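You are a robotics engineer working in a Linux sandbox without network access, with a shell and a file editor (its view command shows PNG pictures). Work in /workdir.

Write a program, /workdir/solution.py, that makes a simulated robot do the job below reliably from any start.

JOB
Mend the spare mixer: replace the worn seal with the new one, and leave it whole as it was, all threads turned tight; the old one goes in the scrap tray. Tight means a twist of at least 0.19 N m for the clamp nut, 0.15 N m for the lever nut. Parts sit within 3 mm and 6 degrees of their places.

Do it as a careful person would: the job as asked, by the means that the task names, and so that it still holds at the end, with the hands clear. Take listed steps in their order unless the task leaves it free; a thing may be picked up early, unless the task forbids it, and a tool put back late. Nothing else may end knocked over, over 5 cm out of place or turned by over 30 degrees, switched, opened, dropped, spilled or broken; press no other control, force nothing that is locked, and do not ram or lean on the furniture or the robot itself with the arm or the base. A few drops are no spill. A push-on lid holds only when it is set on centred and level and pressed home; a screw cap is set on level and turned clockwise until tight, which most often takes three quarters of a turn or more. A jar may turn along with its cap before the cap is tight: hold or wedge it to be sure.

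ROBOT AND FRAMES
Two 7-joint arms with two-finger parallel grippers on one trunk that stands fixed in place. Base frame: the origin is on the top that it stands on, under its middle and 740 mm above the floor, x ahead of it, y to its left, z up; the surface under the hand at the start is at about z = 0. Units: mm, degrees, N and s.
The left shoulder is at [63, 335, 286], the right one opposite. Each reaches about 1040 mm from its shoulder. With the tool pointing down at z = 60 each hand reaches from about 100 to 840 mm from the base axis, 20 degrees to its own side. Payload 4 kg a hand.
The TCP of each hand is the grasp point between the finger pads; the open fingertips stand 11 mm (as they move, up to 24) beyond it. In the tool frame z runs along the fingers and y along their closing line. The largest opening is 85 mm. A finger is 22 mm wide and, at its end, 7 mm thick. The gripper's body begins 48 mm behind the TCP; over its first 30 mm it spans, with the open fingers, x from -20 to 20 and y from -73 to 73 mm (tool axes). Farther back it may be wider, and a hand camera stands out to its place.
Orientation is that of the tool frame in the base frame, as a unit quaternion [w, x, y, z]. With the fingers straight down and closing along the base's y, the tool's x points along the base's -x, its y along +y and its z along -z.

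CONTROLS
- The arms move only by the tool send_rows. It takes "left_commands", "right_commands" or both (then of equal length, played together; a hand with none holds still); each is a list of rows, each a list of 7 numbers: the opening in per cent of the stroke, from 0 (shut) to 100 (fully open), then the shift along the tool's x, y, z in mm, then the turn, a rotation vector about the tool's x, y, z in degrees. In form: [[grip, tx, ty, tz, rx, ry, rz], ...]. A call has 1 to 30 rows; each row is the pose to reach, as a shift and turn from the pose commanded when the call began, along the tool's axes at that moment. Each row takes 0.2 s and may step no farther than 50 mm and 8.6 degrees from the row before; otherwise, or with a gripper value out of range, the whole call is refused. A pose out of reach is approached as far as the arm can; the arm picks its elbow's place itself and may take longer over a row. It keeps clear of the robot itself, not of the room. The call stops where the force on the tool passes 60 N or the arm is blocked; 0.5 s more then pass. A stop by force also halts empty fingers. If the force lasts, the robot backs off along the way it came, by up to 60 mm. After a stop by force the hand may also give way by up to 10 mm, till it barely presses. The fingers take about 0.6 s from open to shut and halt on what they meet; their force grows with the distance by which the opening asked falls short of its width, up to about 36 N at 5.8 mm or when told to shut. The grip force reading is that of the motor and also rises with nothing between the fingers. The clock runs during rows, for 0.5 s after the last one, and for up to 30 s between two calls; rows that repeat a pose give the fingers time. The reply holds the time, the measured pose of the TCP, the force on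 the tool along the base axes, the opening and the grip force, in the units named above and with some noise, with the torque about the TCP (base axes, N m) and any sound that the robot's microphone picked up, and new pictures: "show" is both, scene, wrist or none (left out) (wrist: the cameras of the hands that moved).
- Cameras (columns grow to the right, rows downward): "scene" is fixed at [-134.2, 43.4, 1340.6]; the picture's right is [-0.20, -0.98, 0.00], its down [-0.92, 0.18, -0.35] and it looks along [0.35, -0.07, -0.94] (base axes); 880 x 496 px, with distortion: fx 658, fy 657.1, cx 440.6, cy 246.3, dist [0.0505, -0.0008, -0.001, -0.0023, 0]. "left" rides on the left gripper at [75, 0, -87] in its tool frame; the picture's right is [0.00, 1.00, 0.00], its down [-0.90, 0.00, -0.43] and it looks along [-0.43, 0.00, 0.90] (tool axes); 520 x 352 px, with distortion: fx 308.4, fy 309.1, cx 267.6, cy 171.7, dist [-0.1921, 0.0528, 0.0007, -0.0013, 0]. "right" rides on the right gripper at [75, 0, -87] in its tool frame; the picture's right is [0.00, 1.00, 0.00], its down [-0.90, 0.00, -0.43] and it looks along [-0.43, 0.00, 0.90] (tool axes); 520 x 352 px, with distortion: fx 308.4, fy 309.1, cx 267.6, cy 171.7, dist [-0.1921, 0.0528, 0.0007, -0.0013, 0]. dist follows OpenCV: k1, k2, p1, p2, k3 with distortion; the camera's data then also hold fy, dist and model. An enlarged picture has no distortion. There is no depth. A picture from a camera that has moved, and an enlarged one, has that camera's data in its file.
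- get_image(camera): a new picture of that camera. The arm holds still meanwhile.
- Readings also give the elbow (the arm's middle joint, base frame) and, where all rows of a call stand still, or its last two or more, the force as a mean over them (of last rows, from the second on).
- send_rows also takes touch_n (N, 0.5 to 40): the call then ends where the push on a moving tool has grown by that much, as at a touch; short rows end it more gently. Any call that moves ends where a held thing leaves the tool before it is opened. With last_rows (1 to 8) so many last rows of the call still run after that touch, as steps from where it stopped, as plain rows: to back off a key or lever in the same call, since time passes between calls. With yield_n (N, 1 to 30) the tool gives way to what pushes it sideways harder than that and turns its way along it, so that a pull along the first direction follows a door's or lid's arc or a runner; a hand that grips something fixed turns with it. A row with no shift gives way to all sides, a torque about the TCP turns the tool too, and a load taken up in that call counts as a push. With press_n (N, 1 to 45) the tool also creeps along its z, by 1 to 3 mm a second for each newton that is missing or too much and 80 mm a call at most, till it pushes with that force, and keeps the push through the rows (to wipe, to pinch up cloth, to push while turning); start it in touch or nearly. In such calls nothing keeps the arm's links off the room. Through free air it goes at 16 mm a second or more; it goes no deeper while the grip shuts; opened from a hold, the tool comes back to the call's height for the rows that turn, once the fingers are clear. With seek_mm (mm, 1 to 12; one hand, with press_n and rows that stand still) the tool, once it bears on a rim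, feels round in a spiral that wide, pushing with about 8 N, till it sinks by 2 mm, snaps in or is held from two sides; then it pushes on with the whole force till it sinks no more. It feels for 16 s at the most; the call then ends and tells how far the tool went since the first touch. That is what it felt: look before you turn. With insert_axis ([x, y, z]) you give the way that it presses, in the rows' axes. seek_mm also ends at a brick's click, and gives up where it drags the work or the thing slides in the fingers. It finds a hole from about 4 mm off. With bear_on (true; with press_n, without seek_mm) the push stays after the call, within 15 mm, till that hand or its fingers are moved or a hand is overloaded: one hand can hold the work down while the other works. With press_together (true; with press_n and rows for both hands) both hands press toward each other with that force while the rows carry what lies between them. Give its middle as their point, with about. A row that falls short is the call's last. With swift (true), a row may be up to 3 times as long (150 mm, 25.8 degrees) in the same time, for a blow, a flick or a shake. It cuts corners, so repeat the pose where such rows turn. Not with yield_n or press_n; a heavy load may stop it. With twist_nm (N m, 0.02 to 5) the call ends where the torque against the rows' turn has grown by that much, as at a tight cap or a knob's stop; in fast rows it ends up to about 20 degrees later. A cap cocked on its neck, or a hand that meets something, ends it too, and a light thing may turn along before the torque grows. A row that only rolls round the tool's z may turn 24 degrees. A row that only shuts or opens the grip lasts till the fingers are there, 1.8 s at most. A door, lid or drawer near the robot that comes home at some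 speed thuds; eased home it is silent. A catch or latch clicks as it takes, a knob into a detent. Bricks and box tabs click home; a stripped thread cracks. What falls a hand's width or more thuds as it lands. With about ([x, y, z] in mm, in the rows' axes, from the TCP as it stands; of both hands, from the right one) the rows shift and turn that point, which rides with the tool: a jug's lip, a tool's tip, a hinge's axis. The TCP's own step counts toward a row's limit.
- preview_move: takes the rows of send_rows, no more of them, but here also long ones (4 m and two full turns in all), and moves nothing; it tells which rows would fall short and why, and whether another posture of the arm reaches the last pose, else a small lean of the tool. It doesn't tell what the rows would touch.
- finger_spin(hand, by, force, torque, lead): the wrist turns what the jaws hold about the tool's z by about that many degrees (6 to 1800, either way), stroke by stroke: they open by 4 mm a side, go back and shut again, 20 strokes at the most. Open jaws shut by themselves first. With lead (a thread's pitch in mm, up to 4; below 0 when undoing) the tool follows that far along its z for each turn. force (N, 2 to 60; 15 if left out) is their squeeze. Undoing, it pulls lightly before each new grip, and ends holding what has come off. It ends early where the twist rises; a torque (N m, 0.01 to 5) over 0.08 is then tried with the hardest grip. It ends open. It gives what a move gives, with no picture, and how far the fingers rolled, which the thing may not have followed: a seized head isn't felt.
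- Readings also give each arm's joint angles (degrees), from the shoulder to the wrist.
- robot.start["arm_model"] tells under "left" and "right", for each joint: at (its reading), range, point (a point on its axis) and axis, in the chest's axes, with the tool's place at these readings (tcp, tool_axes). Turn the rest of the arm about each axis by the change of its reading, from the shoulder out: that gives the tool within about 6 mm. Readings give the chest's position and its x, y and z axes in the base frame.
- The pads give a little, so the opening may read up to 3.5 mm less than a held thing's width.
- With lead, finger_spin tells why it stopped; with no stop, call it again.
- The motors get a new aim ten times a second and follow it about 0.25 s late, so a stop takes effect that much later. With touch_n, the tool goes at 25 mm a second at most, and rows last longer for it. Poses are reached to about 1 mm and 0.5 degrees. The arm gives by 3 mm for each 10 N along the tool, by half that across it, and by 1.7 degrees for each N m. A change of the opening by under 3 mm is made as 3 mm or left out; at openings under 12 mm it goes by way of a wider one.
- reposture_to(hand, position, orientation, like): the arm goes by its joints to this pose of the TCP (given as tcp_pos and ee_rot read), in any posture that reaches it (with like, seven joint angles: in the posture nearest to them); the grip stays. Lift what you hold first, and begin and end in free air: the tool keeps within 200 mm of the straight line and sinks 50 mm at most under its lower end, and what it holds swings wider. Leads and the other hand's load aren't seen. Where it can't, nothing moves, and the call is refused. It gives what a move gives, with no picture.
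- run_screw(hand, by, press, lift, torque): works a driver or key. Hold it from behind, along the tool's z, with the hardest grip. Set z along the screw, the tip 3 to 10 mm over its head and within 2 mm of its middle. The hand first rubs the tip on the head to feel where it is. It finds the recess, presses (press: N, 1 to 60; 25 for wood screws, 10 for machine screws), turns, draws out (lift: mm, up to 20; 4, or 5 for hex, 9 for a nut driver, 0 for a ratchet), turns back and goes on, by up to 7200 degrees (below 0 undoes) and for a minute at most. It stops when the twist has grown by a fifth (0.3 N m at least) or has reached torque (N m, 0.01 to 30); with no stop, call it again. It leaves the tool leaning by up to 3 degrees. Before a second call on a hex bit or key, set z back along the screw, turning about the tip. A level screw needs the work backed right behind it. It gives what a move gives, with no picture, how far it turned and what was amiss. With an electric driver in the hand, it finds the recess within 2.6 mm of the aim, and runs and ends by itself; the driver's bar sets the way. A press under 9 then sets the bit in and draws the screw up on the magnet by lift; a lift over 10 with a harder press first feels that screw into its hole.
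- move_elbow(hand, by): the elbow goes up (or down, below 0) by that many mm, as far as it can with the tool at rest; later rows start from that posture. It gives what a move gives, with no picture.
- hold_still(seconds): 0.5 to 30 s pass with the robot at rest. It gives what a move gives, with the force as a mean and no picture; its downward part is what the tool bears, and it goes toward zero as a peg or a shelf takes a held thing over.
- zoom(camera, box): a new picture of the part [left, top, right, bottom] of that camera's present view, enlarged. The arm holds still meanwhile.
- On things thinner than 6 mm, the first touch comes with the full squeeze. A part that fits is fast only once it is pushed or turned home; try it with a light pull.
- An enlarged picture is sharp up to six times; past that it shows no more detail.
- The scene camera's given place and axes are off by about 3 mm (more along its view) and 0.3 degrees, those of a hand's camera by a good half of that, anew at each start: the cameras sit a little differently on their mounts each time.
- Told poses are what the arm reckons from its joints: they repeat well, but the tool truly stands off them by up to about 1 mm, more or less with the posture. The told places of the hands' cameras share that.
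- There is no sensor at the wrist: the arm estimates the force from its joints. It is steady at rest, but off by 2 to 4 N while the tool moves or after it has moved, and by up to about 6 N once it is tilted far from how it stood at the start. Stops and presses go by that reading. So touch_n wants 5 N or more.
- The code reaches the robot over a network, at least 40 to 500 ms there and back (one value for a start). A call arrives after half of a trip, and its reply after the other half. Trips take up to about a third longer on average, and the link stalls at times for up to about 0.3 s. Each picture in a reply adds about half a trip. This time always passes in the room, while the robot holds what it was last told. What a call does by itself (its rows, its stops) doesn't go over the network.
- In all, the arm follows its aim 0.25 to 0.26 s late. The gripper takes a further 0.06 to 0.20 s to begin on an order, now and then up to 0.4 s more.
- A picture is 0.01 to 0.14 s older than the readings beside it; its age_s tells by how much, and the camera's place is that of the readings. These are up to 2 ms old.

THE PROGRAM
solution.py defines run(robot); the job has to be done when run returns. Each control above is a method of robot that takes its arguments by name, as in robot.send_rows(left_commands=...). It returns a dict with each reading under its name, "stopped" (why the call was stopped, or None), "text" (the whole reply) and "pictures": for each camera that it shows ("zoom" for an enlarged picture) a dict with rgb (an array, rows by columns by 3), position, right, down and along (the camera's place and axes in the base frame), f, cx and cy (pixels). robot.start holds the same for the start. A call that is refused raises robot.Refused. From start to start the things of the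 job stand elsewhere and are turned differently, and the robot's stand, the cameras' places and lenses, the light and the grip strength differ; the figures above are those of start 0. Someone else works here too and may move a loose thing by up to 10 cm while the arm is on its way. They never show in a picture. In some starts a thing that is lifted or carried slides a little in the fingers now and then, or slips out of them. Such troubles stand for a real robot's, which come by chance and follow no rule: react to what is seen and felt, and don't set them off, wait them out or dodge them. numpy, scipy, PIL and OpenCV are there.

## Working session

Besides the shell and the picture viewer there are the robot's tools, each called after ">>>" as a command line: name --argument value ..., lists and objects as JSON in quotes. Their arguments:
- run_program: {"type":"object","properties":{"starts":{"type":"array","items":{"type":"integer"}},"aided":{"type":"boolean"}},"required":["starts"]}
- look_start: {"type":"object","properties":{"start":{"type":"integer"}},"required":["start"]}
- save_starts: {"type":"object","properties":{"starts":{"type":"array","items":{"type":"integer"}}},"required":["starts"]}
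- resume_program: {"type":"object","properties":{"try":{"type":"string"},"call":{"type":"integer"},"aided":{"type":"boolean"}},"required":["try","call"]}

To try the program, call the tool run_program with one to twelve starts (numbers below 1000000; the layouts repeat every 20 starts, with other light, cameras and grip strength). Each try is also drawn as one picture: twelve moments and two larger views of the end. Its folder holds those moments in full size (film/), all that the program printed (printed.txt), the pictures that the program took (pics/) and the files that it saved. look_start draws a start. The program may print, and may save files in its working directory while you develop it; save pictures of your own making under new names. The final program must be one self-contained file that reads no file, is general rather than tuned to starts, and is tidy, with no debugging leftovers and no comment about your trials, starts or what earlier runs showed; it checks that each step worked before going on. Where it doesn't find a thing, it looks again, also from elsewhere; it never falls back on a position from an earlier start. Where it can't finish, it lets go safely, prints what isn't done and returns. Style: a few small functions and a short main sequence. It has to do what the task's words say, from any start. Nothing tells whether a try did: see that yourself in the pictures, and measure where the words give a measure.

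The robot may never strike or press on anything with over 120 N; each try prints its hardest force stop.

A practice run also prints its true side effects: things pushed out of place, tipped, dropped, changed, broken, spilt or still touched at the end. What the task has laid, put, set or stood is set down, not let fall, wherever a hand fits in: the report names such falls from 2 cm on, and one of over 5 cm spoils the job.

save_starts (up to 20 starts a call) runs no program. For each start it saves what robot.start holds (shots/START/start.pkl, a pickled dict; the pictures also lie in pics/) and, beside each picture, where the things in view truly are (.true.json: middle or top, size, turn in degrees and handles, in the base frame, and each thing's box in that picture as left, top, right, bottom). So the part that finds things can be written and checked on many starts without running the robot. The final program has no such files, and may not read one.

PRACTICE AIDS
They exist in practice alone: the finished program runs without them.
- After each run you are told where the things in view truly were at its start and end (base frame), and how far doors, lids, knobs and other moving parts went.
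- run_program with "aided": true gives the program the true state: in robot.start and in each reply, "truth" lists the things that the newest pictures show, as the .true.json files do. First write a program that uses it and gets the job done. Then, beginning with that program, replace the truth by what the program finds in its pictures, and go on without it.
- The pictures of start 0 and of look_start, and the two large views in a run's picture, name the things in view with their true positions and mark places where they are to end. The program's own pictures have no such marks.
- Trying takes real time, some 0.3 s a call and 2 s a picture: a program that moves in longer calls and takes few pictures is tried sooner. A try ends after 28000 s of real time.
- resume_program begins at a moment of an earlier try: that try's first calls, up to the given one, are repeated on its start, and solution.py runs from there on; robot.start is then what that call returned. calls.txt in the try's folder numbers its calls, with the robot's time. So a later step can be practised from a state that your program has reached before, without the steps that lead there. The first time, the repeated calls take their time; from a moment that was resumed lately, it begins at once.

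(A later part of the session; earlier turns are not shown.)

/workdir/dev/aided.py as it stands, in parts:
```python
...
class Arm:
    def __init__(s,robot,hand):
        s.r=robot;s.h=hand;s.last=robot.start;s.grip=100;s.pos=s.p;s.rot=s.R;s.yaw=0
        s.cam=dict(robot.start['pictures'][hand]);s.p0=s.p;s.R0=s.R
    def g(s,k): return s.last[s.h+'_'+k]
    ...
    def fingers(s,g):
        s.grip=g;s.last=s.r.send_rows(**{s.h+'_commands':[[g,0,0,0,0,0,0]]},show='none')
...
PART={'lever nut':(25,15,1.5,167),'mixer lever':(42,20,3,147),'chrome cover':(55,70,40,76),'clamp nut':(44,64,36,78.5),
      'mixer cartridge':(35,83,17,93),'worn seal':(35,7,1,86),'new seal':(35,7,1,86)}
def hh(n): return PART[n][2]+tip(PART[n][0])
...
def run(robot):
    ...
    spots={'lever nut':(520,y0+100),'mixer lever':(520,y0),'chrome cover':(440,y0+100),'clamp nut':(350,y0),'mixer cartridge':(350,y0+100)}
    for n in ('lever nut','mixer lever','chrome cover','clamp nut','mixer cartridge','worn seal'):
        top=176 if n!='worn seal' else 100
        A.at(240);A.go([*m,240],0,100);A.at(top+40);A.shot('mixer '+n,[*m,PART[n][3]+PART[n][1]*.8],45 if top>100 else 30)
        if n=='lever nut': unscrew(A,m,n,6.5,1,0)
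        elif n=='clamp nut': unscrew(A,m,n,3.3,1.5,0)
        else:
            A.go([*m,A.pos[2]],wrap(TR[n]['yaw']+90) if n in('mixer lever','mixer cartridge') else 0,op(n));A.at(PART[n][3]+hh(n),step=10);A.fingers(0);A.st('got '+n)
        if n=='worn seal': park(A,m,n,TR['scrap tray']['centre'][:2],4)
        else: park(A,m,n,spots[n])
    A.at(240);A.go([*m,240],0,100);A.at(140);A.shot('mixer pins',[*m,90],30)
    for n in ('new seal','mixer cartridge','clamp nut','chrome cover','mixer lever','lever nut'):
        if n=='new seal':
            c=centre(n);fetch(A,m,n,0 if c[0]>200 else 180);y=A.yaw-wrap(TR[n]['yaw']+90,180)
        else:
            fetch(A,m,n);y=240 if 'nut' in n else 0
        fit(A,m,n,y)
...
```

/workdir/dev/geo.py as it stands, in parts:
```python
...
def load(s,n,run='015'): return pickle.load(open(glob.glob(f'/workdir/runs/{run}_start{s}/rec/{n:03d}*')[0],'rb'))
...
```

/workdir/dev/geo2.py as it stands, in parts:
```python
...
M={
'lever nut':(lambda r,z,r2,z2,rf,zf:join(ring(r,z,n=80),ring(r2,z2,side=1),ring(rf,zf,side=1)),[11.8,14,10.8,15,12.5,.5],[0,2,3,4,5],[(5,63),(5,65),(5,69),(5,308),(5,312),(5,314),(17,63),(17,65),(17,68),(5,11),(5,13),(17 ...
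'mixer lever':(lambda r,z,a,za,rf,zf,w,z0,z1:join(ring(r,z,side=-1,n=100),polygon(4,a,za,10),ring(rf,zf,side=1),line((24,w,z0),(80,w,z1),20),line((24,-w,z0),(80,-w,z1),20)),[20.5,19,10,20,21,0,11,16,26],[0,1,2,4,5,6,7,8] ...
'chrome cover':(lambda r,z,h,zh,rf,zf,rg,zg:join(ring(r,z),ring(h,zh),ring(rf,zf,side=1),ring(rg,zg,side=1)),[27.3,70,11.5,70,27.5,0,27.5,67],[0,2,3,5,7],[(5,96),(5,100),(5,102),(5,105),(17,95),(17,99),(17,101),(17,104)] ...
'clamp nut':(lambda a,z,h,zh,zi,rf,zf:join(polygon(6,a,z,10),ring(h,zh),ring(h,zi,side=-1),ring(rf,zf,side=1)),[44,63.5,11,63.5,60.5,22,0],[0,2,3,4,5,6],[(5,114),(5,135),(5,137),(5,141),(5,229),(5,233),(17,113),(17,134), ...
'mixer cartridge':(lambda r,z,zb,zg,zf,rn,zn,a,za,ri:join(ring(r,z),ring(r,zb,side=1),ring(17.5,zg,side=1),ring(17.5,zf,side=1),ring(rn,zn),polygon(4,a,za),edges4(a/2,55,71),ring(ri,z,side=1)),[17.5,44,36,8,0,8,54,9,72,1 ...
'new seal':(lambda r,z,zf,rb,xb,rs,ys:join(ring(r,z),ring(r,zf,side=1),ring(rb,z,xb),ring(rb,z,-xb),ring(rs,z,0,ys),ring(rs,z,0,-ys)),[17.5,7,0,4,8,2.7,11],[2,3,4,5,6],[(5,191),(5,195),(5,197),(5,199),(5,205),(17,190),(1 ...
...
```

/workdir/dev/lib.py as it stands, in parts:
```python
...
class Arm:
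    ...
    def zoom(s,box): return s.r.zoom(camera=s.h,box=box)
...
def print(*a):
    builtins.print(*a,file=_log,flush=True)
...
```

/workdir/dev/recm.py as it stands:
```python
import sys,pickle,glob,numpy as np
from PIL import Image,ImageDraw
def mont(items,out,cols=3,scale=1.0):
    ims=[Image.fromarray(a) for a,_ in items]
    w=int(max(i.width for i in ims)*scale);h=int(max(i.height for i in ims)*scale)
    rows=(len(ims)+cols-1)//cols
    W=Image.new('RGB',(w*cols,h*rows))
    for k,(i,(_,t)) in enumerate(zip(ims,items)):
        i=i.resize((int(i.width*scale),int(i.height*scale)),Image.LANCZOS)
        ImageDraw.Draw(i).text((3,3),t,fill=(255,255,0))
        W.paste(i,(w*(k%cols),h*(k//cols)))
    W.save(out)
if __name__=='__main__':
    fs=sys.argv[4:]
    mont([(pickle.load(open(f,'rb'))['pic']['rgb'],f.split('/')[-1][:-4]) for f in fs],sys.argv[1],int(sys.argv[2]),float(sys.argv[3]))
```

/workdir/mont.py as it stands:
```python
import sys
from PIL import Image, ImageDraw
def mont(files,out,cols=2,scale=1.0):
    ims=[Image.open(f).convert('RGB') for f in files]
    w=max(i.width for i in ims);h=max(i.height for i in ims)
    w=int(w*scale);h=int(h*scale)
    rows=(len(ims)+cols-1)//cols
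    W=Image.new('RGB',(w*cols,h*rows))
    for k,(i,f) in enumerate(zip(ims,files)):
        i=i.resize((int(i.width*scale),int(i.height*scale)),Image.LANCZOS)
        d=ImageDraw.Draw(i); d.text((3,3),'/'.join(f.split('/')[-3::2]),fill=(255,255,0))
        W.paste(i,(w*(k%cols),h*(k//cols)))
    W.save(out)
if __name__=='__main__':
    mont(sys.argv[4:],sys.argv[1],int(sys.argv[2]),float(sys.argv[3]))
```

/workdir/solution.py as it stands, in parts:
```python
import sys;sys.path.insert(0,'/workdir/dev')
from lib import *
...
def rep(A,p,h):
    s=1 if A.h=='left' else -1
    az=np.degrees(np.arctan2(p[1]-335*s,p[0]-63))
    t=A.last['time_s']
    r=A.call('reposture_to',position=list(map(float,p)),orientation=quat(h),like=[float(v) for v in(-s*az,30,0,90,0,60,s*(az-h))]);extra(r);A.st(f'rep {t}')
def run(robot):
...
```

```bash
cd /workdir && d=$(ls -d runs/* | tail -1); echo $d; cut -c1-420 $d/log.txt; python3 mont.py /tmp/a.png 3 1 $(ls $d/pics/*.png | grep -v 000_ | grep -v scene)
```

```text
runs/016_start17
  >> [] None
[2] rep 0.0 t=8.0 p=[ 299.6 -619.7  380.1] yaw=129.8 z=[-0.  0. -1.] F=[0.5, 0.4, -0.8] M=[0.0, 0.08, -0.05] open=85.1 gf=0.1 j=[-50.4, 8.6, 0.5, 83.6, -0.3, 88.0, 0.7] stop=None
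  >> [] None
[3] rep 0.0 t=16.0 p=[ 299.6 -130.   350.1] yaw=110.0 z=[-0.  0. -1.] F=[0.1, 2.4, -2.2] M=[-0.28, 0.13, 0.05] open=85.1 gf=0.0 j=[62.6, 29.2, 0.5, 59.7, -0.3, 91.3, 7.9] stop=None
[5]  t=18.1 p=[299.7 100.7 349.1] yaw=135.0 z=[ 0. -0. -1.] F=[0.9, -0.1, -0.1] M=[0.14, 0.01, 0.06] open=85.1 gf=0.1 j=[50.0, 2.6, 6.8, 96.1, -0.3, 81.1, 1.9] stop=None
[7]  t=20.1 p=[180.2  21.8 180.4] yaw=160.1 z=[ 0.  0. -1.] F=[-0.8, 0.3, -0.9] M=[0.09, -0.14, -0.05] open=85.1 gf=0.0 j=[66.0, 13.0, -3.1, 118.0, 1.1, 49.1, -49.9] stop=None
[117, 22, 42] -135 {'stopped': None, 'text': 'every row is in reach', 'every row is in reach': '', 'truth': [{'name': 'new seal', 'centre': [117.0, 22.0, 22.0], 'size': [35.0, 35.0, 7.0], 'yaw': -115.0, 'tilt': 0, 'foot_top_z': [18.0, 25.0]}, {'name': 'mixer lever', 'centre': [246.0, -20.0, 162.0], 'size': [42.0, 109.0, 30.0], 'yaw': -90.0, 'tilt': 0, 'foot_top_z': [147.0, 177.0]}, {'name': 'chrome cover', 'centre': 
[117, 22, 42] -90 {'stopped': None, 'text': 'every row is in reach', 'every row is in reach': '', 'truth': [{'name': 'new seal', 'centre': [117.0, 22.0, 22.0], 'size': [35.0, 35.0, 7.0], 'yaw': -115.0, 'tilt': 0, 'foot_top_z': [18.0, 25.0]}, {'name': 'mixer lever', 'centre': [246.0, -20.0, 162.0], 'size': [42.0, 109.0, 30.0], 'yaw': -90.0, 'tilt': 0, 'foot_top_z': [147.0, 177.0]}, {'name': 'chrome cover', 'centre': [
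[117, 22, 42] -45 {'stopped': None, 'text': 'every row is in reach', 'every row is in reach': '', 'truth': [{'name': 'new seal', 'centre': [117.0, 22.0, 22.0], 'size': [35.0, 35.0, 7.0], 'yaw': -115.0, 'tilt': 0, 'foot_top_z': [18.0, 25.0]}, {'name': 'mixer lever', 'centre': [246.0, -20.0, 162.0], 'size': [42.0, 109.0, 30.0], 'yaw': -90.0, 'tilt': 0, 'foot_top_z': [147.0, 177.0]}, {'name': 'chrome cover', 'centre': [
[117, 22, 42] 0 {'stopped': None, 'text': 'every row is in reach', 'every row is in reach': '', 'truth': [{'name': 'new seal', 'centre': [117.0, 22.0, 22.0], 'size': [35.0, 35.0, 7.0], 'yaw': -115.0, 'tilt': 0, 'foot_top_z': [18.0, 25.0]}, {'name': 'mixer lever', 'centre': [246.0, -20.0, 162.0], 'size': [42.0, 109.0, 30.0], 'yaw': -90.0, 'tilt': 0, 'foot_top_z': [147.0, 177.0]}, {'name': 'chrome cover', 'centre': [27
[117, 22, 42] 45 {'stopped': None, 'text': 'every row is in reach', 'every row is in reach': '', 'truth': [{'name': 'new seal', 'centre': [117.0, 22.0, 22.0], 'size': [35.0, 35.0, 7.0], 'yaw': -115.0, 'tilt': 0, 'foot_top_z': [18.0, 25.0]}, {'name': 'mixer lever', 'centre': [246.0, -20.0, 162.0], 'size': [42.0, 109.0, 30.0], 'yaw': -90.0, 'tilt': 0, 'foot_top_z': [147.0, 177.0]}, {'name': 'chrome cover', 'centre': [2
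[100, 0, 42] -135 {'stopped': None, 'text': 'every row is in reach', 'every row is in reach': '', 'truth': [{'name': 'new seal', 'centre': [117.0, 22.0, 22.0], 'size': [35.0, 35.0, 7.0], 'yaw': -115.0, 'tilt': 0, 'foot_top_z': [18.0, 25.0]}, {'name': 'mixer lever', 'centre': [246.0, -20.0, 162.0], 'size': [42.0, 109.0, 30.0], 'yaw': -90.0, 'tilt': 0, 'foot_top_z': [147.0, 177.0]}, {'name': 'chrome cover', 'centre': [
[100, 0, 42] -90 {'stopped': None, 'text': "left hand would fall short: row 2 (row 2: the arm would meet the robot's body; short by 19.0 mm and 0.0 degrees; no clear posture reaches the last pose from here; it does with the tool turned by [0.0, 30.0, 0.0] degrees about the base axes)", 'left hand would fall short': "row 2 (row 2: the arm would meet the robot's body; short by 19.0 mm and 0.0 degrees; no clear posture 
[100, 0, 42] -45 {'stopped': None, 'text': 'every row is in reach', 'every row is in reach': '', 'truth': [{'name': 'new seal', 'centre': [117.0, 22.0, 22.0], 'size': [35.0, 35.0, 7.0], 'yaw': -115.0, 'tilt': 0, 'foot_top_z': [18.0, 25.0]}, {'name': 'mixer lever', 'centre': [246.0, -20.0, 162.0], 'size': [42.0, 109.0, 30.0], 'yaw': -90.0, 'tilt': 0, 'foot_top_z': [147.0, 177.0]}, {'name': 'chrome cover', 'centre': [2
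[100, 0, 42] 0 {'stopped': None, 'text': 'every row is in reach', 'every row is in reach': '', 'truth': [{'name': 'new seal', 'centre': [117.0, 22.0, 22.0], 'size': [35.0, 35.0, 7.0], 'yaw': -115.0, 'tilt': 0, 'foot_top_z': [18.0, 25.0]}, {'name': 'mixer lever', 'centre': [246.0, -20.0, 162.0], 'size': [42.0, 109.0, 30.0], 'yaw': -90.0, 'tilt': 0, 'foot_top_z': [147.0, 177.0]}, {'name': 'chrome cover', 'centre': [279
[100, 0, 42] 45 {'stopped': None, 'text': 'every row is in reach', 'every row is in reach': '', 'truth': [{'name': 'new seal', 'centre': [117.0, 22.0, 22.0], 'size': [35.0, 35.0, 7.0], 'yaw': -115.0, 'tilt': 0, 'foot_top_z': [18.0, 25.0]}, {'name': 'mixer lever', 'centre': [246.0, -20.0, 162.0], 'size': [42.0, 109.0, 30.0], 'yaw': -90.0, 'tilt': 0, 'foot_top_z': [147.0, 177.0]}, {'name': 'chrome cover', 'centre': [27
[60, 80, 24] -135 {'stopped': None, 'text': "left hand would fall short: row 2 (row 2: the arm would meet the robot's body; short by 68.0 mm and 0.0 degrees; no clear posture reaches the last pose from here; it does with the tool turned by [0.0, 15.0, 0.0] degrees about the base axes)", 'left hand would fall short': "row 2 (row 2: the arm would meet the robot's body; short by 68.0 mm and 0.0 degrees; no clear posture
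[60, 80, 24] -90 {'stopped': None, 'text': 'every row is in reach', 'every row is in reach': '', 'truth': [{'name': 'new seal', 'centre': [117.0, 22.0, 22.0], 'size': [35.0, 35.0, 7.0], 'yaw': -115.0, 'tilt': 0, 'foot_top_z': [18.0, 25.0]}, {'name': 'mixer lever', 'centre': [246.0, -20.0, 162.0], 'size': [42.0, 109.0, 30.0], 'yaw': -90.0, 'tilt': 0, 'foot_top_z': [147.0, 177.0]}, {'name': 'chrome cover', 'centre': [2
[60, 80, 24] -45 {'stopped': None, 'text': "left hand would fall short: row 2 (row 2: the arm would meet the robot's body; short by 45.0 mm and 0.0 degrees; no clear posture reaches the last pose from here)", 'left hand would fall short': "row 2 (row 2: the arm would meet the robot's body; short by 45.0 mm and 0.0 degrees; no clear posture reaches the last pose from here)", 'truth': [{'name': 'new seal', 'centre': [1
[60, 80, 24] 0 {'stopped': None, 'text': 'every row is in reach', 'every row is in reach': '', 'truth': [{'name': 'new seal', 'centre': [117.0, 22.0, 22.0], 'size': [35.0, 35.0, 7.0], 'yaw': -115.0, 'tilt': 0, 'foot_top_z': [18.0, 25.0]}, {'name': 'mixer lever', 'centre': [246.0, -20.0, 162.0], 'size': [42.0, 109.0, 30.0], 'yaw': -90.0, 'tilt': 0, 'foot_top_z': [147.0, 177.0]}, {'name': 'chrome cover', 'centre': [279
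[60, 80, 24] 45 {'stopped': None, 'text': 'every row is in reach', 'every row is in reach': '', 'truth': [{'name': 'new seal', 'centre': [117.0, 22.0, 22.0], 'size': [35.0, 35.0, 7.0], 'yaw': -115.0, 'tilt': 0, 'foot_top_z': [18.0, 25.0]}, {'name': 'mixer lever', 'centre': [246.0, -20.0, 162.0], 'size': [42.0, 109.0, 30.0], 'yaw': -90.0, 'tilt': 0, 'foot_top_z': [147.0, 177.0]}, {'name': 'chrome cover', 'centre': [27
[146, 138, 42] -135 {'stopped': None, 'text': 'left hand would fall short: row 2 (row 2: joint 4 at its end (1 is at the shoulder); short by 43.0 mm and 0.0 degrees; no clear posture reaches the last pose from here; it does with the tool turned by [0.0, 15.0, 0.0] degrees about the base axes)', 'left hand would fall short': 'row 2 (row 2: joint 4 at its end (1 is at the shoulder); short by 43.0 mm and 0.0 degrees; no
[146, 138, 42] -90 {'stopped': None, 'text': 'left hand would fall short: row 2 (row 2: joint 4 at its end (1 is at the shoulder); short by 43.0 mm and 0.0 degrees; no clear posture reaches the last pose from here; it does with the tool turned by [0.0, 15.0, 0.0] degrees about the base axes)', 'left hand would fall short': 'row 2 (row 2: joint 4 at its end (1 is at the shoulder); short by 43.0 mm and 0.0 degrees; no 
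[146, 138, 42] -45 {'stopped': None, 'text': 'left hand would fall short: row 2 (row 2: joint 4 at its end (1 is at the shoulder); short by 43.0 mm and 0.0 degrees; no clear posture reaches the last pose from here; it does with the tool turned by [11.0, -11.0, 0.0] degrees about the base axes)', 'left hand would fall short': 'row 2 (row 2: joint 4 at its end (1 is at the shoulder); short by 43.0 mm and 0.0 degrees; n
[146, 138, 42] 0 {'stopped': None, 'text': 'left hand would fall short: row 2 (row 2: joint 4 at its end (1 is at the shoulder); short by 34.0 mm and 0.0 degrees; no clear posture reaches the last pose from here; it does with the tool turned by [15.0, 0.0, 0.0] degrees about the base axes)', 'left hand would fall short': 'row 2 (row 2: joint 4 at its end (1 is at the shoulder); short by 34.0 mm and 0.0 degrees; no cl
[146, 138, 42] 45 {'stopped': None, 'text': 'left hand would fall short: row 2 (row 2: joint 4, 7 at its end (1 is at the shoulder); short by 35.0 mm and 0.0 degrees; no clear posture reaches the last pose from here; it does with the tool turned by [11.0, 11.0, 0.0] degrees about the base axes)', 'left hand would fall short': 'row 2 (row 2: joint 4, 7 at its end (1 is at the shoulder); short by 35.0 mm and 0.0 degree
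[200, 120, 42] -135 {'stopped': None, 'text': 'every row is in reach', 'every row is in reach': '', 'truth': [{'name': 'new seal', 'centre': [117.0, 22.0, 22.0], 'size': [35.0, 35.0, 7.0], 'yaw': -115.0, 'tilt': 0, 'foot_top_z': [18.0, 25.0]}, {'name': 'mixer lever', 'centre': [246.0, -20.0, 162.0], 'size': [42.0, 109.0, 30.0], 'yaw': -90.0, 'tilt': 0, 'foot_top_z': [147.0, 177.0]}, {'name': 'chrome cover', 'centre':
[200, 120, 42] -90 {'stopped': None, 'text': 'every row is in reach', 'every row is in reach': '', 'truth': [{'name': 'new seal', 'centre': [117.0, 22.0, 22.0], 'size': [35.0, 35.0, 7.0], 'yaw': -115.0, 'tilt': 0, 'foot_top_z': [18.0, 25.0]}, {'name': 'mixer lever', 'centre': [246.0, -20.0, 162.0], 'size': [42.0, 109.0, 30.0], 'yaw': -90.0, 'tilt': 0, 'foot_top_z': [147.0, 177.0]}, {'name': 'chrome cover', 'centre': 
[200, 120, 42] -45 {'stopped': None, 'text': 'every row is in reach', 'every row is in reach': '', 'truth': [{'name': 'new seal', 'centre': [117.0, 22.0, 22.0], 'size': [35.0, 35.0, 7.0], 'yaw': -115.0, 'tilt': 0, 'foot_top_z': [18.0, 25.0]}, {'name': 'mixer lever', 'centre': [246.0, -20.0, 162.0], 'size': [42.0, 109.0, 30.0], 'yaw': -90.0, 'tilt': 0, 'foot_top_z': [147.0, 177.0]}, {'name': 'chrome cover', 'centre': 
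[200, 120, 42] 0 {'stopped': None, 'text': 'every row is in reach', 'every row is in reach': '', 'truth': [{'name': 'new seal', 'centre': [117.0, 22.0, 22.0], 'size': [35.0, 35.0, 7.0], 'yaw': -115.0, 'tilt': 0, 'foot_top_z': [18.0, 25.0]}, {'name': 'mixer lever', 'centre': [246.0, -20.0, 162.0], 'size': [42.0, 109.0, 30.0], 'yaw': -90.0, 'tilt': 0, 'foot_top_z': [147.0, 177.0]}, {'name': 'chrome cover', 'centre': [2
[200, 120, 42] 45 {'stopped': None, 'text': 'every row is in reach', 'every row is in reach': '', 'truth': [{'name': 'new seal', 'centre': [117.0, 22.0, 22.0], 'size': [35.0, 35.0, 7.0], 'yaw': -115.0, 'tilt': 0, 'foot_top_z': [18.0, 25.0]}, {'name': 'mixer lever', 'centre': [246.0, -20.0, 162.0], 'size': [42.0, 109.0, 30.0], 'yaw': -90.0, 'tilt': 0, 'foot_top_z': [147.0, 177.0]}, {'name': 'chrome cover', 'centre': [
  >> [] None
[35] rep 23.3 t=27.1 p=[400.  451.  379.9] yaw=-165.1 z=[-0. -0. -1.] F=[0.4, 1.6, -0.8] M=[-0.16, -0.1, -0.01] open=85.1 gf=0.0 j=[-18.1, 6.4, 2.1, 86.3, -0.4, 87.4, 5.3] stop=None
  >> [] None
[36] rep 8.0 t=32.5 p=[299.3   0.2 329.9] yaw=-124.8 z=[ 0. -0. -1.] F=[1.3, -0.9, 0.1] M=[0.07, 0.09, 0.06] open=85.1 gf=0.0 j=[53.6, 13.7, -0.4, 86.4, 0.2, 80.1, 1.1] stop=None
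[38]  t=34.5 p=[200.4 101.1 150.2] yaw=-120.4 z=[ 0.  0. -1.] F=[0.0, -0.6, 0.4] M=[0.03, 0.03, -0.16] open=85.1 gf=0.1 j=[68.0, 29.3, -5.5, 98.8, 3.3, 51.8, -15.2] stop=None
```

View /tmp/a.png

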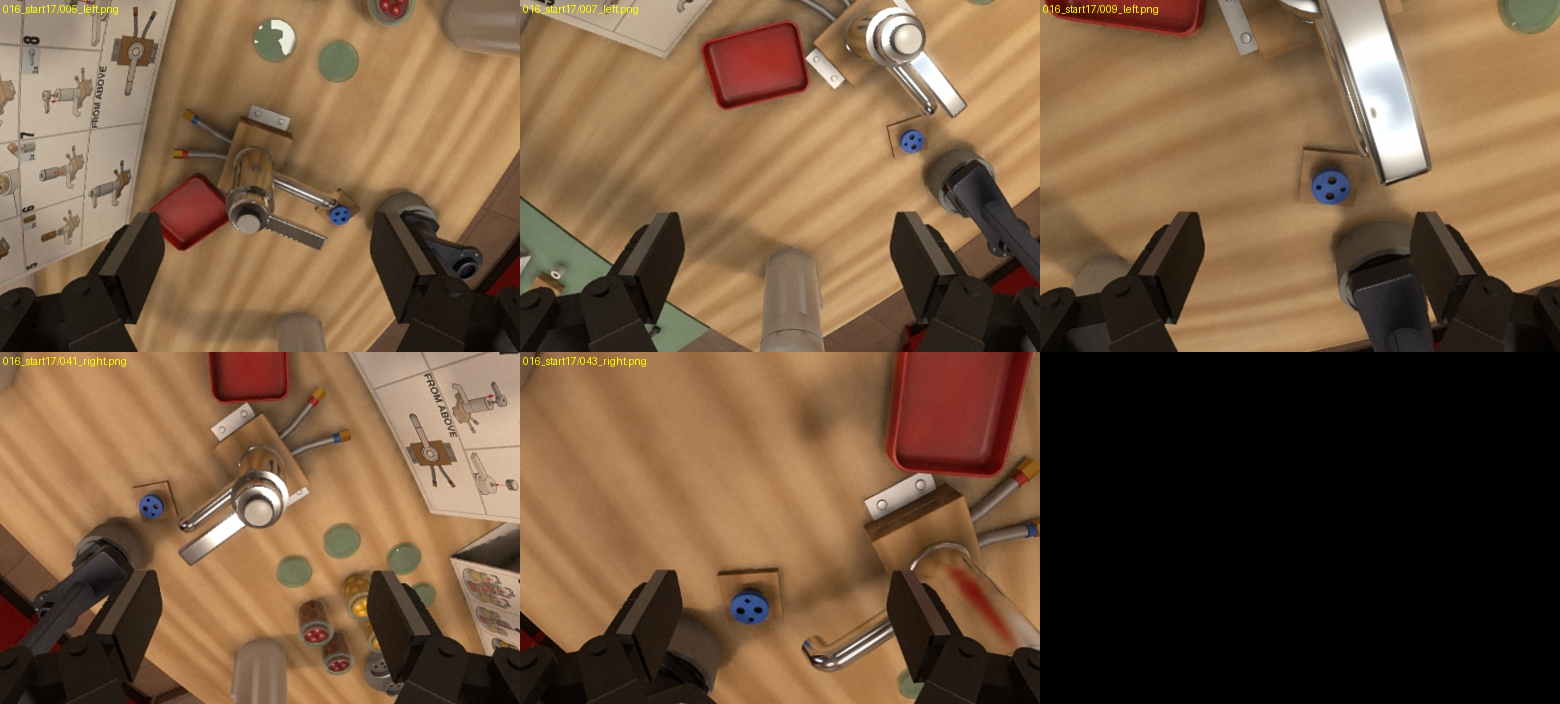

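```bash
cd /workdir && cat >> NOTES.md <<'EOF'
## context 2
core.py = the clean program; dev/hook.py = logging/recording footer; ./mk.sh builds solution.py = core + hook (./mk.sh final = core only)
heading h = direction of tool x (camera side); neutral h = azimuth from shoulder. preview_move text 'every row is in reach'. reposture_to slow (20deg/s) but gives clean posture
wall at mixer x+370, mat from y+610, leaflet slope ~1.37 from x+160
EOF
cat > core.py <<'EOF'
"""Mends the mixer tap: strips it down to the worn seal, scraps that, fits the new one and rebuilds the tap.

Units are mm, degrees and N, in the base frame. A pose is (x, y, z of the foot, yaw, lean about x, lean about y).
A hand's heading is the direction in which its camera stands out.
"""
import copy
from dataclasses import dataclass

import cv2
import numpy as np
from scipy.spatial.transform import Rotation

RNG = np.random.default_rng(0)
FLIP = np.diag([1.0, -1.0, -1.0])  # between the tool's axes and the hand's, whose z points up
UP = np.array([0.0, 0.0, 1.0])
OPEN = 85


class Trouble(Exception):
    """A step did not work."""


class Slipped(Trouble):
    """The held part has left the fingers."""


# ---------------------------------------------------------------- geometry

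def wrap(angle, period=360):
    return (angle + period / 2) % period - period / 2


def unit(angle):
    return np.array([np.cos(np.radians(angle)), np.sin(np.radians(angle)), 0.0])


def bearing(vector):
    return np.degrees(np.arctan2(vector[1], vector[0]))


def apart(a, b):
    return np.hypot(a[0] - b[0], a[1] - b[1])


def turn(vector):
    return Rotation.from_rotvec(vector, degrees=True).as_matrix()


def axes_of(poses):
    return Rotation.from_euler("zxy", poses[..., 3:], degrees=True).as_matrix()


def fingertips(width):
    """How far the fingertips stand beyond the TCP at an opening."""
    return 57.15 * np.sqrt(1 - (width / 114.3 - 0.089) ** 2) - 32.6


# ---------------------------------------------------------------- the parts
# An outline holds points on a part's edges, the way each edge runs, and the side from which it can be seen.

def ring(radius, z, x=0, y=0, side=0):
    out = np.array([unit(a) for a in np.linspace(0, 360, int(18 + 2.5 * radius), endpoint=False)])
    return np.array([radius * out + [x, y, z], 0.2 * np.cross(out, UP), side * out])


def line(a, b, count, side=(0, 0, 0)):
    run = np.subtract(b, a)
    points = a + np.outer((np.arange(count) + 0.5) / count, run)
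    return np.array([points, 0 * points + 0.2 * run / np.linalg.norm(run), 0 * points + side])


def join(*pieces):
    return np.concatenate(pieces, axis=1)


def polygon(sides, across, z, count):
    corners = [across / 2 / np.cos(np.pi / sides) * unit(90 + (k + 0.5) * 360 / sides) + z * UP
               for k in range(sides + 1)]
    return join(*(line(a, b, count) for a, b in zip(corners, corners[1:])))


def is_blue(r, g, b):
    return (b > 1.15 * r + 5) & (b > g)


def is_red(r, g, b):
    return (r > 2.2 * g) & (r > 2.2 * b) & (r > 40)


@dataclass(eq=False)
class Part:
    name: str
    outline: np.ndarray
    width: float
    height: float
    tips: float = 0      # height of the fingertips over its foot when it is gripped
    seat: float = 0      # height of its foot on the mixer
    period: float = 0    # the turn after which it looks the same; 0 for a round part
    flats: float = 0     # the turn between two ways to grip it; 0 for any way
    pitch: float = 0
    turns: float = 0
    tint: object = None  # a test for the colour of its middle

    @property
    def grip(self):
        """Height of the TCP over its foot when it is gripped."""
        return self.tips + fingertips(self.width)


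SEAL = join(ring(17.2, 7), ring(17.2, 0, side=1), ring(4, 7, x=8), ring(4, 7, x=-8),
            ring(2.6, 7, y=10.9), ring(2.6, 7, y=-10.9))
STEM = join(polygon(4, 8.8, 72, 8), *(line(6.2 * unit(a) + 55 * UP, 6.2 * unit(a) + 71 * UP, 8, unit(a))
                                      for a in (45, 135, 225, 315)))
LEVER_NUT = Part("lever nut", join(ring(11.9, 14.2), ring(11.9, 14.2), ring(12, 0.7, side=1)),
                 25, 15, tips=1.5, seat=167, pitch=1, turns=6.1)
LEVER = Part("lever", join(ring(21, 19, side=-1), ring(21, 19, side=-1), ring(21, 0.5, side=1), polygon(4, 9.6, 20, 10),
                           line((24, 10, 17), (80, 10, 25), 20), line((24, -10, 17), (80, -10, 25), 20)),
             42, 20, tips=3, seat=147, period=360, flats=180)
COVER = Part("cover", join(ring(27.3, 70), ring(11.7, 70), ring(27.5, 0, side=1)), 55, 70, tips=40, seat=76)
CLAMP_NUT = Part("clamp nut", join(polygon(6, 43.2, 63.5, 12), ring(11.2, 63.5), ring(22, 0.3, side=1)),
                 44, 64, tips=36, seat=78.5, period=60, flats=60, pitch=1.5, turns=3)
CARTRIDGE = Part("cartridge", join(ring(17.6, 44), ring(17.6, 36, side=1), ring(17.5, 8.3, side=1),
                                   ring(17.5, 0.2, side=1), ring(9.3, 54.3), STEM),
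                 35, 83, tips=17, seat=93, period=90)
WORN_SEAL = Part("worn seal", SEAL, 35, 7, tips=1, seat=86, period=180)
NEW_SEAL = Part("new seal", SEAL, 35, 7, tips=1, seat=86, period=180, tint=is_blue)
BOSS = Part("seal's seat", join(ring(17.8, 10), ring(25.9, 0.3), ring(3.5, 10, x=8), ring(3.5, 10, x=-8)),
            52, 10, seat=76, period=180)
TRAY = Part("scrap tray", join(*(line((-52, y, 26), (52, y, 26), 24) for y in (-47, 47)),
                               *(line((x, -35, 26), (x, 35, 26), 18) for x in (-64.5, 64.5))),
            130, 4, period=180, tint=is_red)
MIXER_TOP = Part("mixer", join(ring(11.9, 14.2), ring(11.9, 14.2), ring(21, -1, side=-1), ring(27.3, -21, side=1)),
                 55, 15, seat=167)
PINS_TOP, STUD_TOP, STAND_TOP, TRAY_FLOOR = 101, 177, 18, 4


# ---------------------------------------------------------------- seeing

class View:
    """A picture with its camera, and for each direction a map of the distance to the next edge that runs that way."""
    WAYS = 12

    def __init__(self, picture, mount):
        self.rgb = picture["rgb"]
        self.lens = (picture["f"], picture.get("fy", picture["f"]), picture["cx"], picture["cy"],
                     picture.get("dist", [0] * 5))
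        self.axes = np.array([picture["right"], picture["down"], picture["along"]], float).T
        self.eye = np.array(picture["position"], float) + mount
        soft = cv2.GaussianBlur(np.log(self.rgb.astype(np.float32) + 70), (0, 0), 0.9) * 1000
        gx, gy = cv2.Sobel(soft, -1, 1, 0), cv2.Sobel(soft, -1, 0, 1)
        channel = np.hypot(gx, gy).argmax(2)[..., None]
        gx, gy = (np.take_along_axis(g, channel, 2)[..., 0] for g in (gx, gy))
        self.slope = np.hypot(gx, gy)
        low = max(45, 2.5 * np.median(self.slope))
        edges = cv2.Canny(gx.astype(np.int16), gy.astype(np.int16), low, 1.5 * low, L2gradient=True)
        _, label, stats, _ = cv2.connectedComponentsWithStats(edges)
        edges = (edges > 0) & (stats[label, cv2.CC_STAT_AREA] >= 12)
        way = np.degrees(np.arctan2(gx, -gy))
        sorts = (edges & (abs(wrap(way - 180 * k / self.WAYS, 180)) < 16) for k in range(self.WAYS))
        self.gaps = np.stack([cv2.distanceTransform(np.uint8(~sort), cv2.DIST_L2, 5) for sort in sorts])

    def within(self, origin, axes):
        """The same view, told in another frame."""
        other = copy.copy(self)
        other.eye, other.axes = (self.eye - origin) @ axes, axes.T @ self.axes
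        return other

    def pixels(self, points):
        fx, fy, cx, cy, (k1, k2, p1, p2, k3) = self.lens
        seen = (points - self.eye) @ self.axes
        x, y = (seen[..., i] / np.maximum(seen[..., 2], 1) for i in (0, 1))
        r2 = x * x + y * y
        if k1:
            bend = 1 + r2 * (k1 + r2 * (k2 + r2 * k3))
            x, y = (x * bend + 2 * p1 * x * y + p2 * (r2 + 2 * x * x),
                    y * bend + 2 * p2 * x * y + p1 * (r2 + 2 * y * y))
        u, v = cx + fx * x, cy + fy * y
        rows, columns = self.slope.shape
        return u, v, (u > 0) & (u < columns - 1) & (v > 0) & (v < rows - 1) & (r2 < 2)

    def sample(self, image, points):
        """The image's values where the points show, and whether they show."""
        u, v, inside = self.pixels(points)
        return image[np.rint(v * inside).astype(int), np.rint(u * inside).astype(int)], inside

    def match(self, outline, poses, slack):
        """For each pose, the share of the outline that lies within about `slack` mm of an edge."""
        points, ahead, side = outline[:, None] @ axes_of(poses).transpose(0, 2, 1)
        points += poses[:, None, :3]
        u, v, inside = self.pixels(points)
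        u2, v2, _ = self.pixels(points + ahead)
        way = np.rint(np.arctan2(v2 - v, u2 - u) * self.WAYS / np.pi).astype(int) % self.WAYS
        gap = self.gaps[way, np.rint(v * inside).astype(int), np.rint(u * inside).astype(int)]
        facing = np.einsum("pni,pni->pn", side, self.eye - points) >= 0
        pixel = np.linalg.norm(self.eye - poses[:, :3], axis=1)[:, None] / self.lens[0]
        hit = np.exp(-0.5 * gap ** 2 / (0.8 + (slack / pixel) ** 2))
        return (hit * inside * facing).sum(1) / np.maximum(facing.sum(1), 1)

    def refine(self, outline, pose, spread):
        """Closes in on the best pose nearby, with an ever tighter cloud of trial poses."""
        cloud = np.diag(np.square(spread))
        for step in range(14):
            poses = RNG.multivariate_normal(pose, cloud, 160)
            best = poses[np.argsort(-self.match(outline, poses, max(0.12, 0.8 * 0.7 ** step)))[:20]]
            cloud = 0.2 * cloud + 0.8 * (best - pose).T @ (best - pose) / len(best)
            pose = best.mean(0)
        return self.match(outline, pose[None], 0.25)[0], pose

    def find(self, part, guess, reach, tries=3):
        """The best fits of a part within `reach` of a guessed pose, as (score, pose), the best first."""
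        steps = np.array([2.5, 2.5, 3, min(10, 250 / np.abs(part.outline[0, :, :2]).max()), 5, 5])
        reach = np.minimum(reach, [np.inf, np.inf, np.inf, part.period / 2, 90, 90])
        ticks = [g + s * np.arange(-(r // s), r // s + 1) for g, r, s in zip(guess, reach, steps)]
        places = np.stack(np.meshgrid(*ticks[:3]), -1).reshape(-1, 3)
        colour, keep = self.sample(self.rgb, places + part.height * UP)
        places = places[keep & part.tint(*colour.T.astype(float))] if part.tint else places[keep]
        angles = np.stack(np.meshgrid(*ticks[3:]), -1).reshape(-1, 3)
        poses = np.c_[np.repeat(places, len(angles), 0), np.tile(angles, (len(places), 1))]
        if not len(poses):
            return [(0, np.array(guess, float))]
        sparse = part.outline[:, ::4 if len(poses) > 3000 else 1]
        score = np.concatenate([self.match(sparse, poses[i:i + 2000], 1.0) for i in range(0, len(poses), 2000)])
        fits = []
        while len(fits) < tries and score.max() > 0:
            pose = poses[score.argmax()]
            fits.append(self.refine(part.outline, pose, np.minimum(reach, 0.6 * steps)))
            score[(abs(poses - pose) < 1.5 * steps).all(1)] = 0
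        return sorted(fits, key=lambda fit: -fit[0]) or [(0, np.array(guess, float))]


def cluttered(views):
    """Places that no view shows as bare table, along the borders of the bare parts."""
    grid = np.stack(np.meshgrid(np.arange(0, 800, 5.0), np.arange(-500, 700, 5.0), [0.0], indexing="ij"), -1)[:, :, 0]
    bare = np.zeros(grid.shape[:2], np.uint8)
    for view in views:
        logs = np.log(cv2.blur(view.rgb, (3, 3)) + 5.0)
        hue = np.dstack([logs[..., 0] - logs[..., 1], logs[..., 1] - logs[..., 2]])
        wood = np.linalg.norm(hue - np.median(hue[:len(hue) // 2], (0, 1)), axis=2) < 0.2
        wood &= view.slope < max(150, 5 * np.median(view.slope))
        shown, inside = view.sample(cv2.erode(np.uint8(wood), np.ones((3, 3))), grid)
        bare |= shown & inside
    bare = cv2.medianBlur(bare, 3)
    border = (cv2.dilate(bare, np.ones((3, 3))) > bare) & (np.indices(bare.shape).sum(0) % 2 == 0)
    return grid[border][:, :2], grid[::2, ::2][bare[::2, ::2] > 0]


# ---------------------------------------------------------------- moving

class Arm:
    """Steers one hand, or the part that it holds: `to` plans a stretch of the way and `run` drives what is planned."""

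    def __init__(self, robot, side):
        self.robot, self.side, self.sign = robot, side, 1 if side == "left" else -1
        self.shoulder = np.add(robot.start["arm_model"][side]["point"][1], robot.start["chest position"])
        self.reply, self.width = robot.start, OPEN
        self.picture = robot.start["pictures"][side]
        self.start = self.measured()
        self.mount = np.zeros(3)  # how far the camera sits off its told place, in the hand's axes
        self.believe(*self.start, 0)
        self.let_go()

    def reading(self, name):
        return self.reply[f"{self.side}_{name}"]

    def measured(self):
        w, x, y, z = self.reading("ee_rot")
        return np.array(self.reading("tcp_pos"), float), Rotation.from_quat([x, y, z, w]).as_matrix() @ FLIP

    def believe(self, place, axes, near):
        """Takes this as the commanded pose. The heading counts on past a full turn, from `near`."""
        self.heading = near + wrap(bearing(axes[:, 0]) - near)
        lean = Rotation.from_matrix(turn(-self.heading * UP) @ axes).as_rotvec(degrees=True)
        self.path = [(self.width, place, self.heading, lean)]

    def let_go(self):
        self.offset, self.level, self.holding = np.zeros(3), np.zeros(3), False

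    def steer(self, pose):
        """From now on places are those of the held part's foot, which is kept upright. `pose` is in the hand's axes."""
        self.offset, self.level, self.holding = pose[:3], -np.array([*pose[4:], 0.0]), True

    @property
    def place(self):
        place, axes = self.measured()
        return place + axes @ self.offset

    def easy(self, place):
        """The heading that leaves the wrist in the middle of its range."""
        return bearing(place[:2] - self.shoulder[:2])

    def to(self, xy=None, z=None, heading=None, width=None, pace=35, roll=23):
        _, place, heading0, lean0 = self.path[-1]
        start = place + turn(heading0 * UP) @ turn(lean0) @ self.offset
        goal = np.array([*(start if xy is None else xy)[:2], start[2] if z is None else z])
        swing = 0 if heading is None else heading - heading0
        self.width = self.width if width is None else min(width, OPEN)
        roll = min(roll, 7) if self.level.any() else roll
        count = int(np.ceil(max(1, np.linalg.norm(goal - start) / pace, abs(swing) / roll,
                                np.linalg.norm(self.level - lean0) / 4)))
        for share in np.arange(1, count + 1) / count:
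            way, lean = heading0 + share * swing, lean0 + share * (self.level - lean0)
            place = start + share * (goal - start) - turn(way * UP) @ turn(lean) @ self.offset
            self.path.append((self.width, place, way, lean))
        return self

    def run(self, **limits):
        """Drives the planned way. Tells whether a touch or a twist ended it early."""
        ahead, self.path = self.path[1:], self.path[:1]
        while ahead:
            _, origin, heading0, lean0 = self.path[0]
            steps, ahead = ahead[:30], ahead[30:]
            tool = turn(heading0 * UP) @ turn(lean0) @ FLIP
            rolling = np.abs(np.diff([heading0] + [step[2] for step in steps])).max() > 7.5
            rows = []
            for width, place, heading, lean in steps:
                spin = Rotation.from_matrix(tool.T @ turn(heading * UP) @ turn(lean) @ FLIP).as_rotvec(degrees=True)
                if rolling or abs(heading - heading0) > 175:
                    spin = (heading0 - heading) * UP
                rows.append([float(v) for v in (100 * width / OPEN, *((place - origin) @ tool), *spin)])
            self.reply = self.robot.send_rows(**{f"{self.side}_commands": rows}, show="none", **limits)
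            stopped = self.reply["stopped"]
            if stopped or np.linalg.norm(self.measured()[0] - place) > 15:
                self.believe(*self.measured(), self.easy(place))
                if stopped and "held thing" in stopped:
                    raise Slipped(stopped)
                if not (stopped and limits):
                    raise Trouble(f"the {self.side} arm did not get there: {stopped or 'it fell short'}")
                return True
            self.believe(place, tool @ turn(spin) @ FLIP, heading)
        return False

    def straighten(self, place):
        """Goes by the joints to a place in free air, elbow up and wrist in the middle of its range."""
        heading = self.easy(place)
        x, y, z, w = Rotation.from_matrix(turn(heading * UP) @ FLIP).as_quat()
        self.reply = self.robot.reposture_to(
            hand=self.side, position=[float(v) for v in place], orientation=[float(v) for v in (w, x, y, z)],
            like=[float(-self.sign * heading), 30, 0, 90, 0, 60, 0])
        self.believe(*self.measured(), heading)

    def look(self, point=None, half=45):
        """A picture from the hand's camera: all of it, or enlarged to `half` mm about a point."""
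        place, axes = self.measured()
        if point is None:
            return View(self.robot.get_image(camera=self.side)["pictures"][self.side], axes @ self.mount)
        told = self.picture
        sight = self.start[0] + self.start[1] @ axes.T @ (point - place) - told["position"]
        x, y, depth = (sight @ told[name] for name in ("right", "down", "along"))
        rows, columns = told["rgb"].shape[:2]
        size = np.clip(half * told["f"] / depth, 30, rows / 2) * np.array([columns / rows, 1])
        middle = np.clip(np.array([x, y]) * told["f"] / depth + [told["cx"], told["cy"]], size, [columns, rows] - size)
        box = [int(v) for v in (*(middle - size), *(middle + size))]
        return View(self.robot.zoom(camera=self.side, box=box)["pictures"]["zoom"], axes @ self.mount)


def room(part, places, heading, obstacles):
    """The gap between the obstacles (x, y, radius, top) and an open hand that stands over the part at these places."""
    jaw = part.width / 2 + 8
    discs = [(0, side * y, radius, part.grip + z) for side in (1, -1)
             for y, radius, z in ((jaw + 3, 11, -fingertips(part.width)), (jaw + 18, 18, 15), (55, 22, 48))]
    discs += [(0, 0, part.width / 2, 0), (0, 0, 45, part.grip + 48), (75, 0, 32, part.grip + 62)]
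    discs += [(-x, 0, 12, 0) for x in (40, 60, 80) if part is LEVER]
    gaps = np.full(len(places), np.inf)
    for x, y, radius, bottom in discs:
        centres = places + x * unit(heading) + y * unit(heading + 90)
        gap = np.linalg.norm(centres[:, None, :2] - obstacles[:, :2], axis=2) - obstacles[:, 2] - radius
        gap[obstacles[:, 3] + 5 < centres[:, 2:] + bottom] = np.inf
        gaps = np.minimum(gaps, gap.min(1))
    return gaps


# ---------------------------------------------------------------- the job

LOOKOUTS = [(330, -130, 360), (430, 100, 330), (430, 300, 330), (370, -210, 330), (250, -30, 330), (260, -220, 340)]
RESTS = {"left": (400, 450, 380), "right": (300, -620, 380)}


class Job:
    def __init__(self, robot):
        self.robot = robot
        self.left, self.right = Arm(robot, "left"), Arm(robot, "right")
        self.arm = self.left
        self.axes = {}     # the mixer's axis, as each arm reckons it
        self.spout = 0     # the direction of the spout and the lever
        self.top = 182     # the height of what stands on the mixer
        self.loose = {}    # the poses of the things on the table
        self.held_yaw = 0  # the held part's yaw against the hand's heading

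    @property
    def axis(self):
        return self.axes[self.arm.side]

    # -------- getting about

    def travel(self, xy, heading=None, width=None):
        """Goes over to a place, high enough to pass the mixer and all that lies on the table."""
        arm = self.arm
        z = self.top + (15 if arm.holding else 15 + fingertips(arm.width))
        if arm.place[2] < z - 3:
            arm.to(z=z)
        heading = arm.easy(xy) if heading is None else heading
        arm.to(xy, max(z, arm.place[2]), heading, width).to(z=z).run()

    def use(self, arm):
        """Sends the other arm to its rest and brings this one in."""
        if arm is not self.arm:
            self.arm.to(z=300, width=OPEN).run()
            self.arm.straighten(np.array(RESTS[self.arm.side], float))
            arm.straighten(np.array([*self.axis, 330.0]))
            guess, self.arm = self.axis, arm
            if arm.side not in self.axes:
                self.calibrate(BOSS, guess)

    def obstacles(self, without=None):
        """Discs (x, y, radius, top) for all that a hand has to stay clear of."""
        discs = [(*self.axis, 30, self.top), (*self.axis, 75, 45)]
        discs += [(*(self.axis + d * unit(self.spout)[:2]), 12, 75) for d in range(40, 121, 20)]
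        for part, pose in self.loose.items():
            along, across = unit(pose[3])[:2], unit(pose[3] + 90)[:2]
            if part is TRAY:
                discs += [(*(pose[:2] + x * along + y * across), 28, 26) for x in (-42, 0, 42) for y in (-24, 24)]
            elif part is not without:
                discs += [(*pose[:2], 40 if part is NEW_SEAL else part.width / 2 + 3, pose[2] + part.height)]
                discs += [(*(pose[:2] + d * along), 12, 30) for d in (40, 60, 80) if part is LEVER]
        return np.array(discs + [(*xy, 3, 280) for xy in self.clutter])

    # -------- finding things

    def survey(self):
        """Finds the mixer, the new seal, the tray and the bare table."""
        self.right.straighten(np.array(RESTS["right"], float))
        self.left.straighten(np.array(LOOKOUTS[0], float))
        views, found = [], {}
        for count, place in enumerate(LOOKOUTS):
            if count >= 3 and len(found) == 3:
                break
            self.arm.to(place, place[2], min(-45, self.arm.easy(np.array(place)))).run()
            views.append(self.arm.look())
            for part, z in ((MIXER_TOP, MIXER_TOP.seat), (NEW_SEAL, STAND_TOP), (TRAY, 0)):
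                pose = None if part in found else self.spot(views[-1], part, [350, 0, z, 0, 0, 0], 350)
                if pose is not None:
                    found[part] = pose
        for part in (MIXER_TOP, NEW_SEAL, TRAY):
            if part not in found:
                raise Trouble(f"the {part.name} was not found")
        self.calibrate(LEVER_NUT, found.pop(MIXER_TOP)[:2])
        self.spout = self.inspect(LEVER, 180)[3]
        self.loose, self.clutter = found, []
        borders, self.bare = cluttered(views)
        known = self.obstacles()
        self.clutter = [xy for xy in borders if (np.linalg.norm(known[:, :2] - xy, axis=1) > known[:, 2] + 35).all()]

    def spot(self, view, part, guess, reach):
        """Seeks a part in a wide view and checks it in an enlarged one."""
        for score, pose in view.find(part, guess, [reach, reach, 0, 180, 0, 0], tries=8)[:3]:
            if score > 0.5 and part is not TRAY:
                close = self.arm.look(pose[:3] + part.height * UP, 50)
                score, pose = close.find(part, pose, [5, 5, 0, 180, 0, 0])[0]
            if score > 0.5:
                return pose

    def calibrate(self, part, guess):
        """Looks at a part on the mixer from three sides, which gives the mixer's axis and the camera's true place."""
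        arm, sides, seen = self.arm, [], []
        self.travel(guess)
        for swing in (-110, 0, 110):
            arm.to(guess, self.top + 43, arm.easy(guess) + swing).run()
            view = arm.look(np.array([*guess, part.seat + part.height]), 0.7 * part.width + 12)
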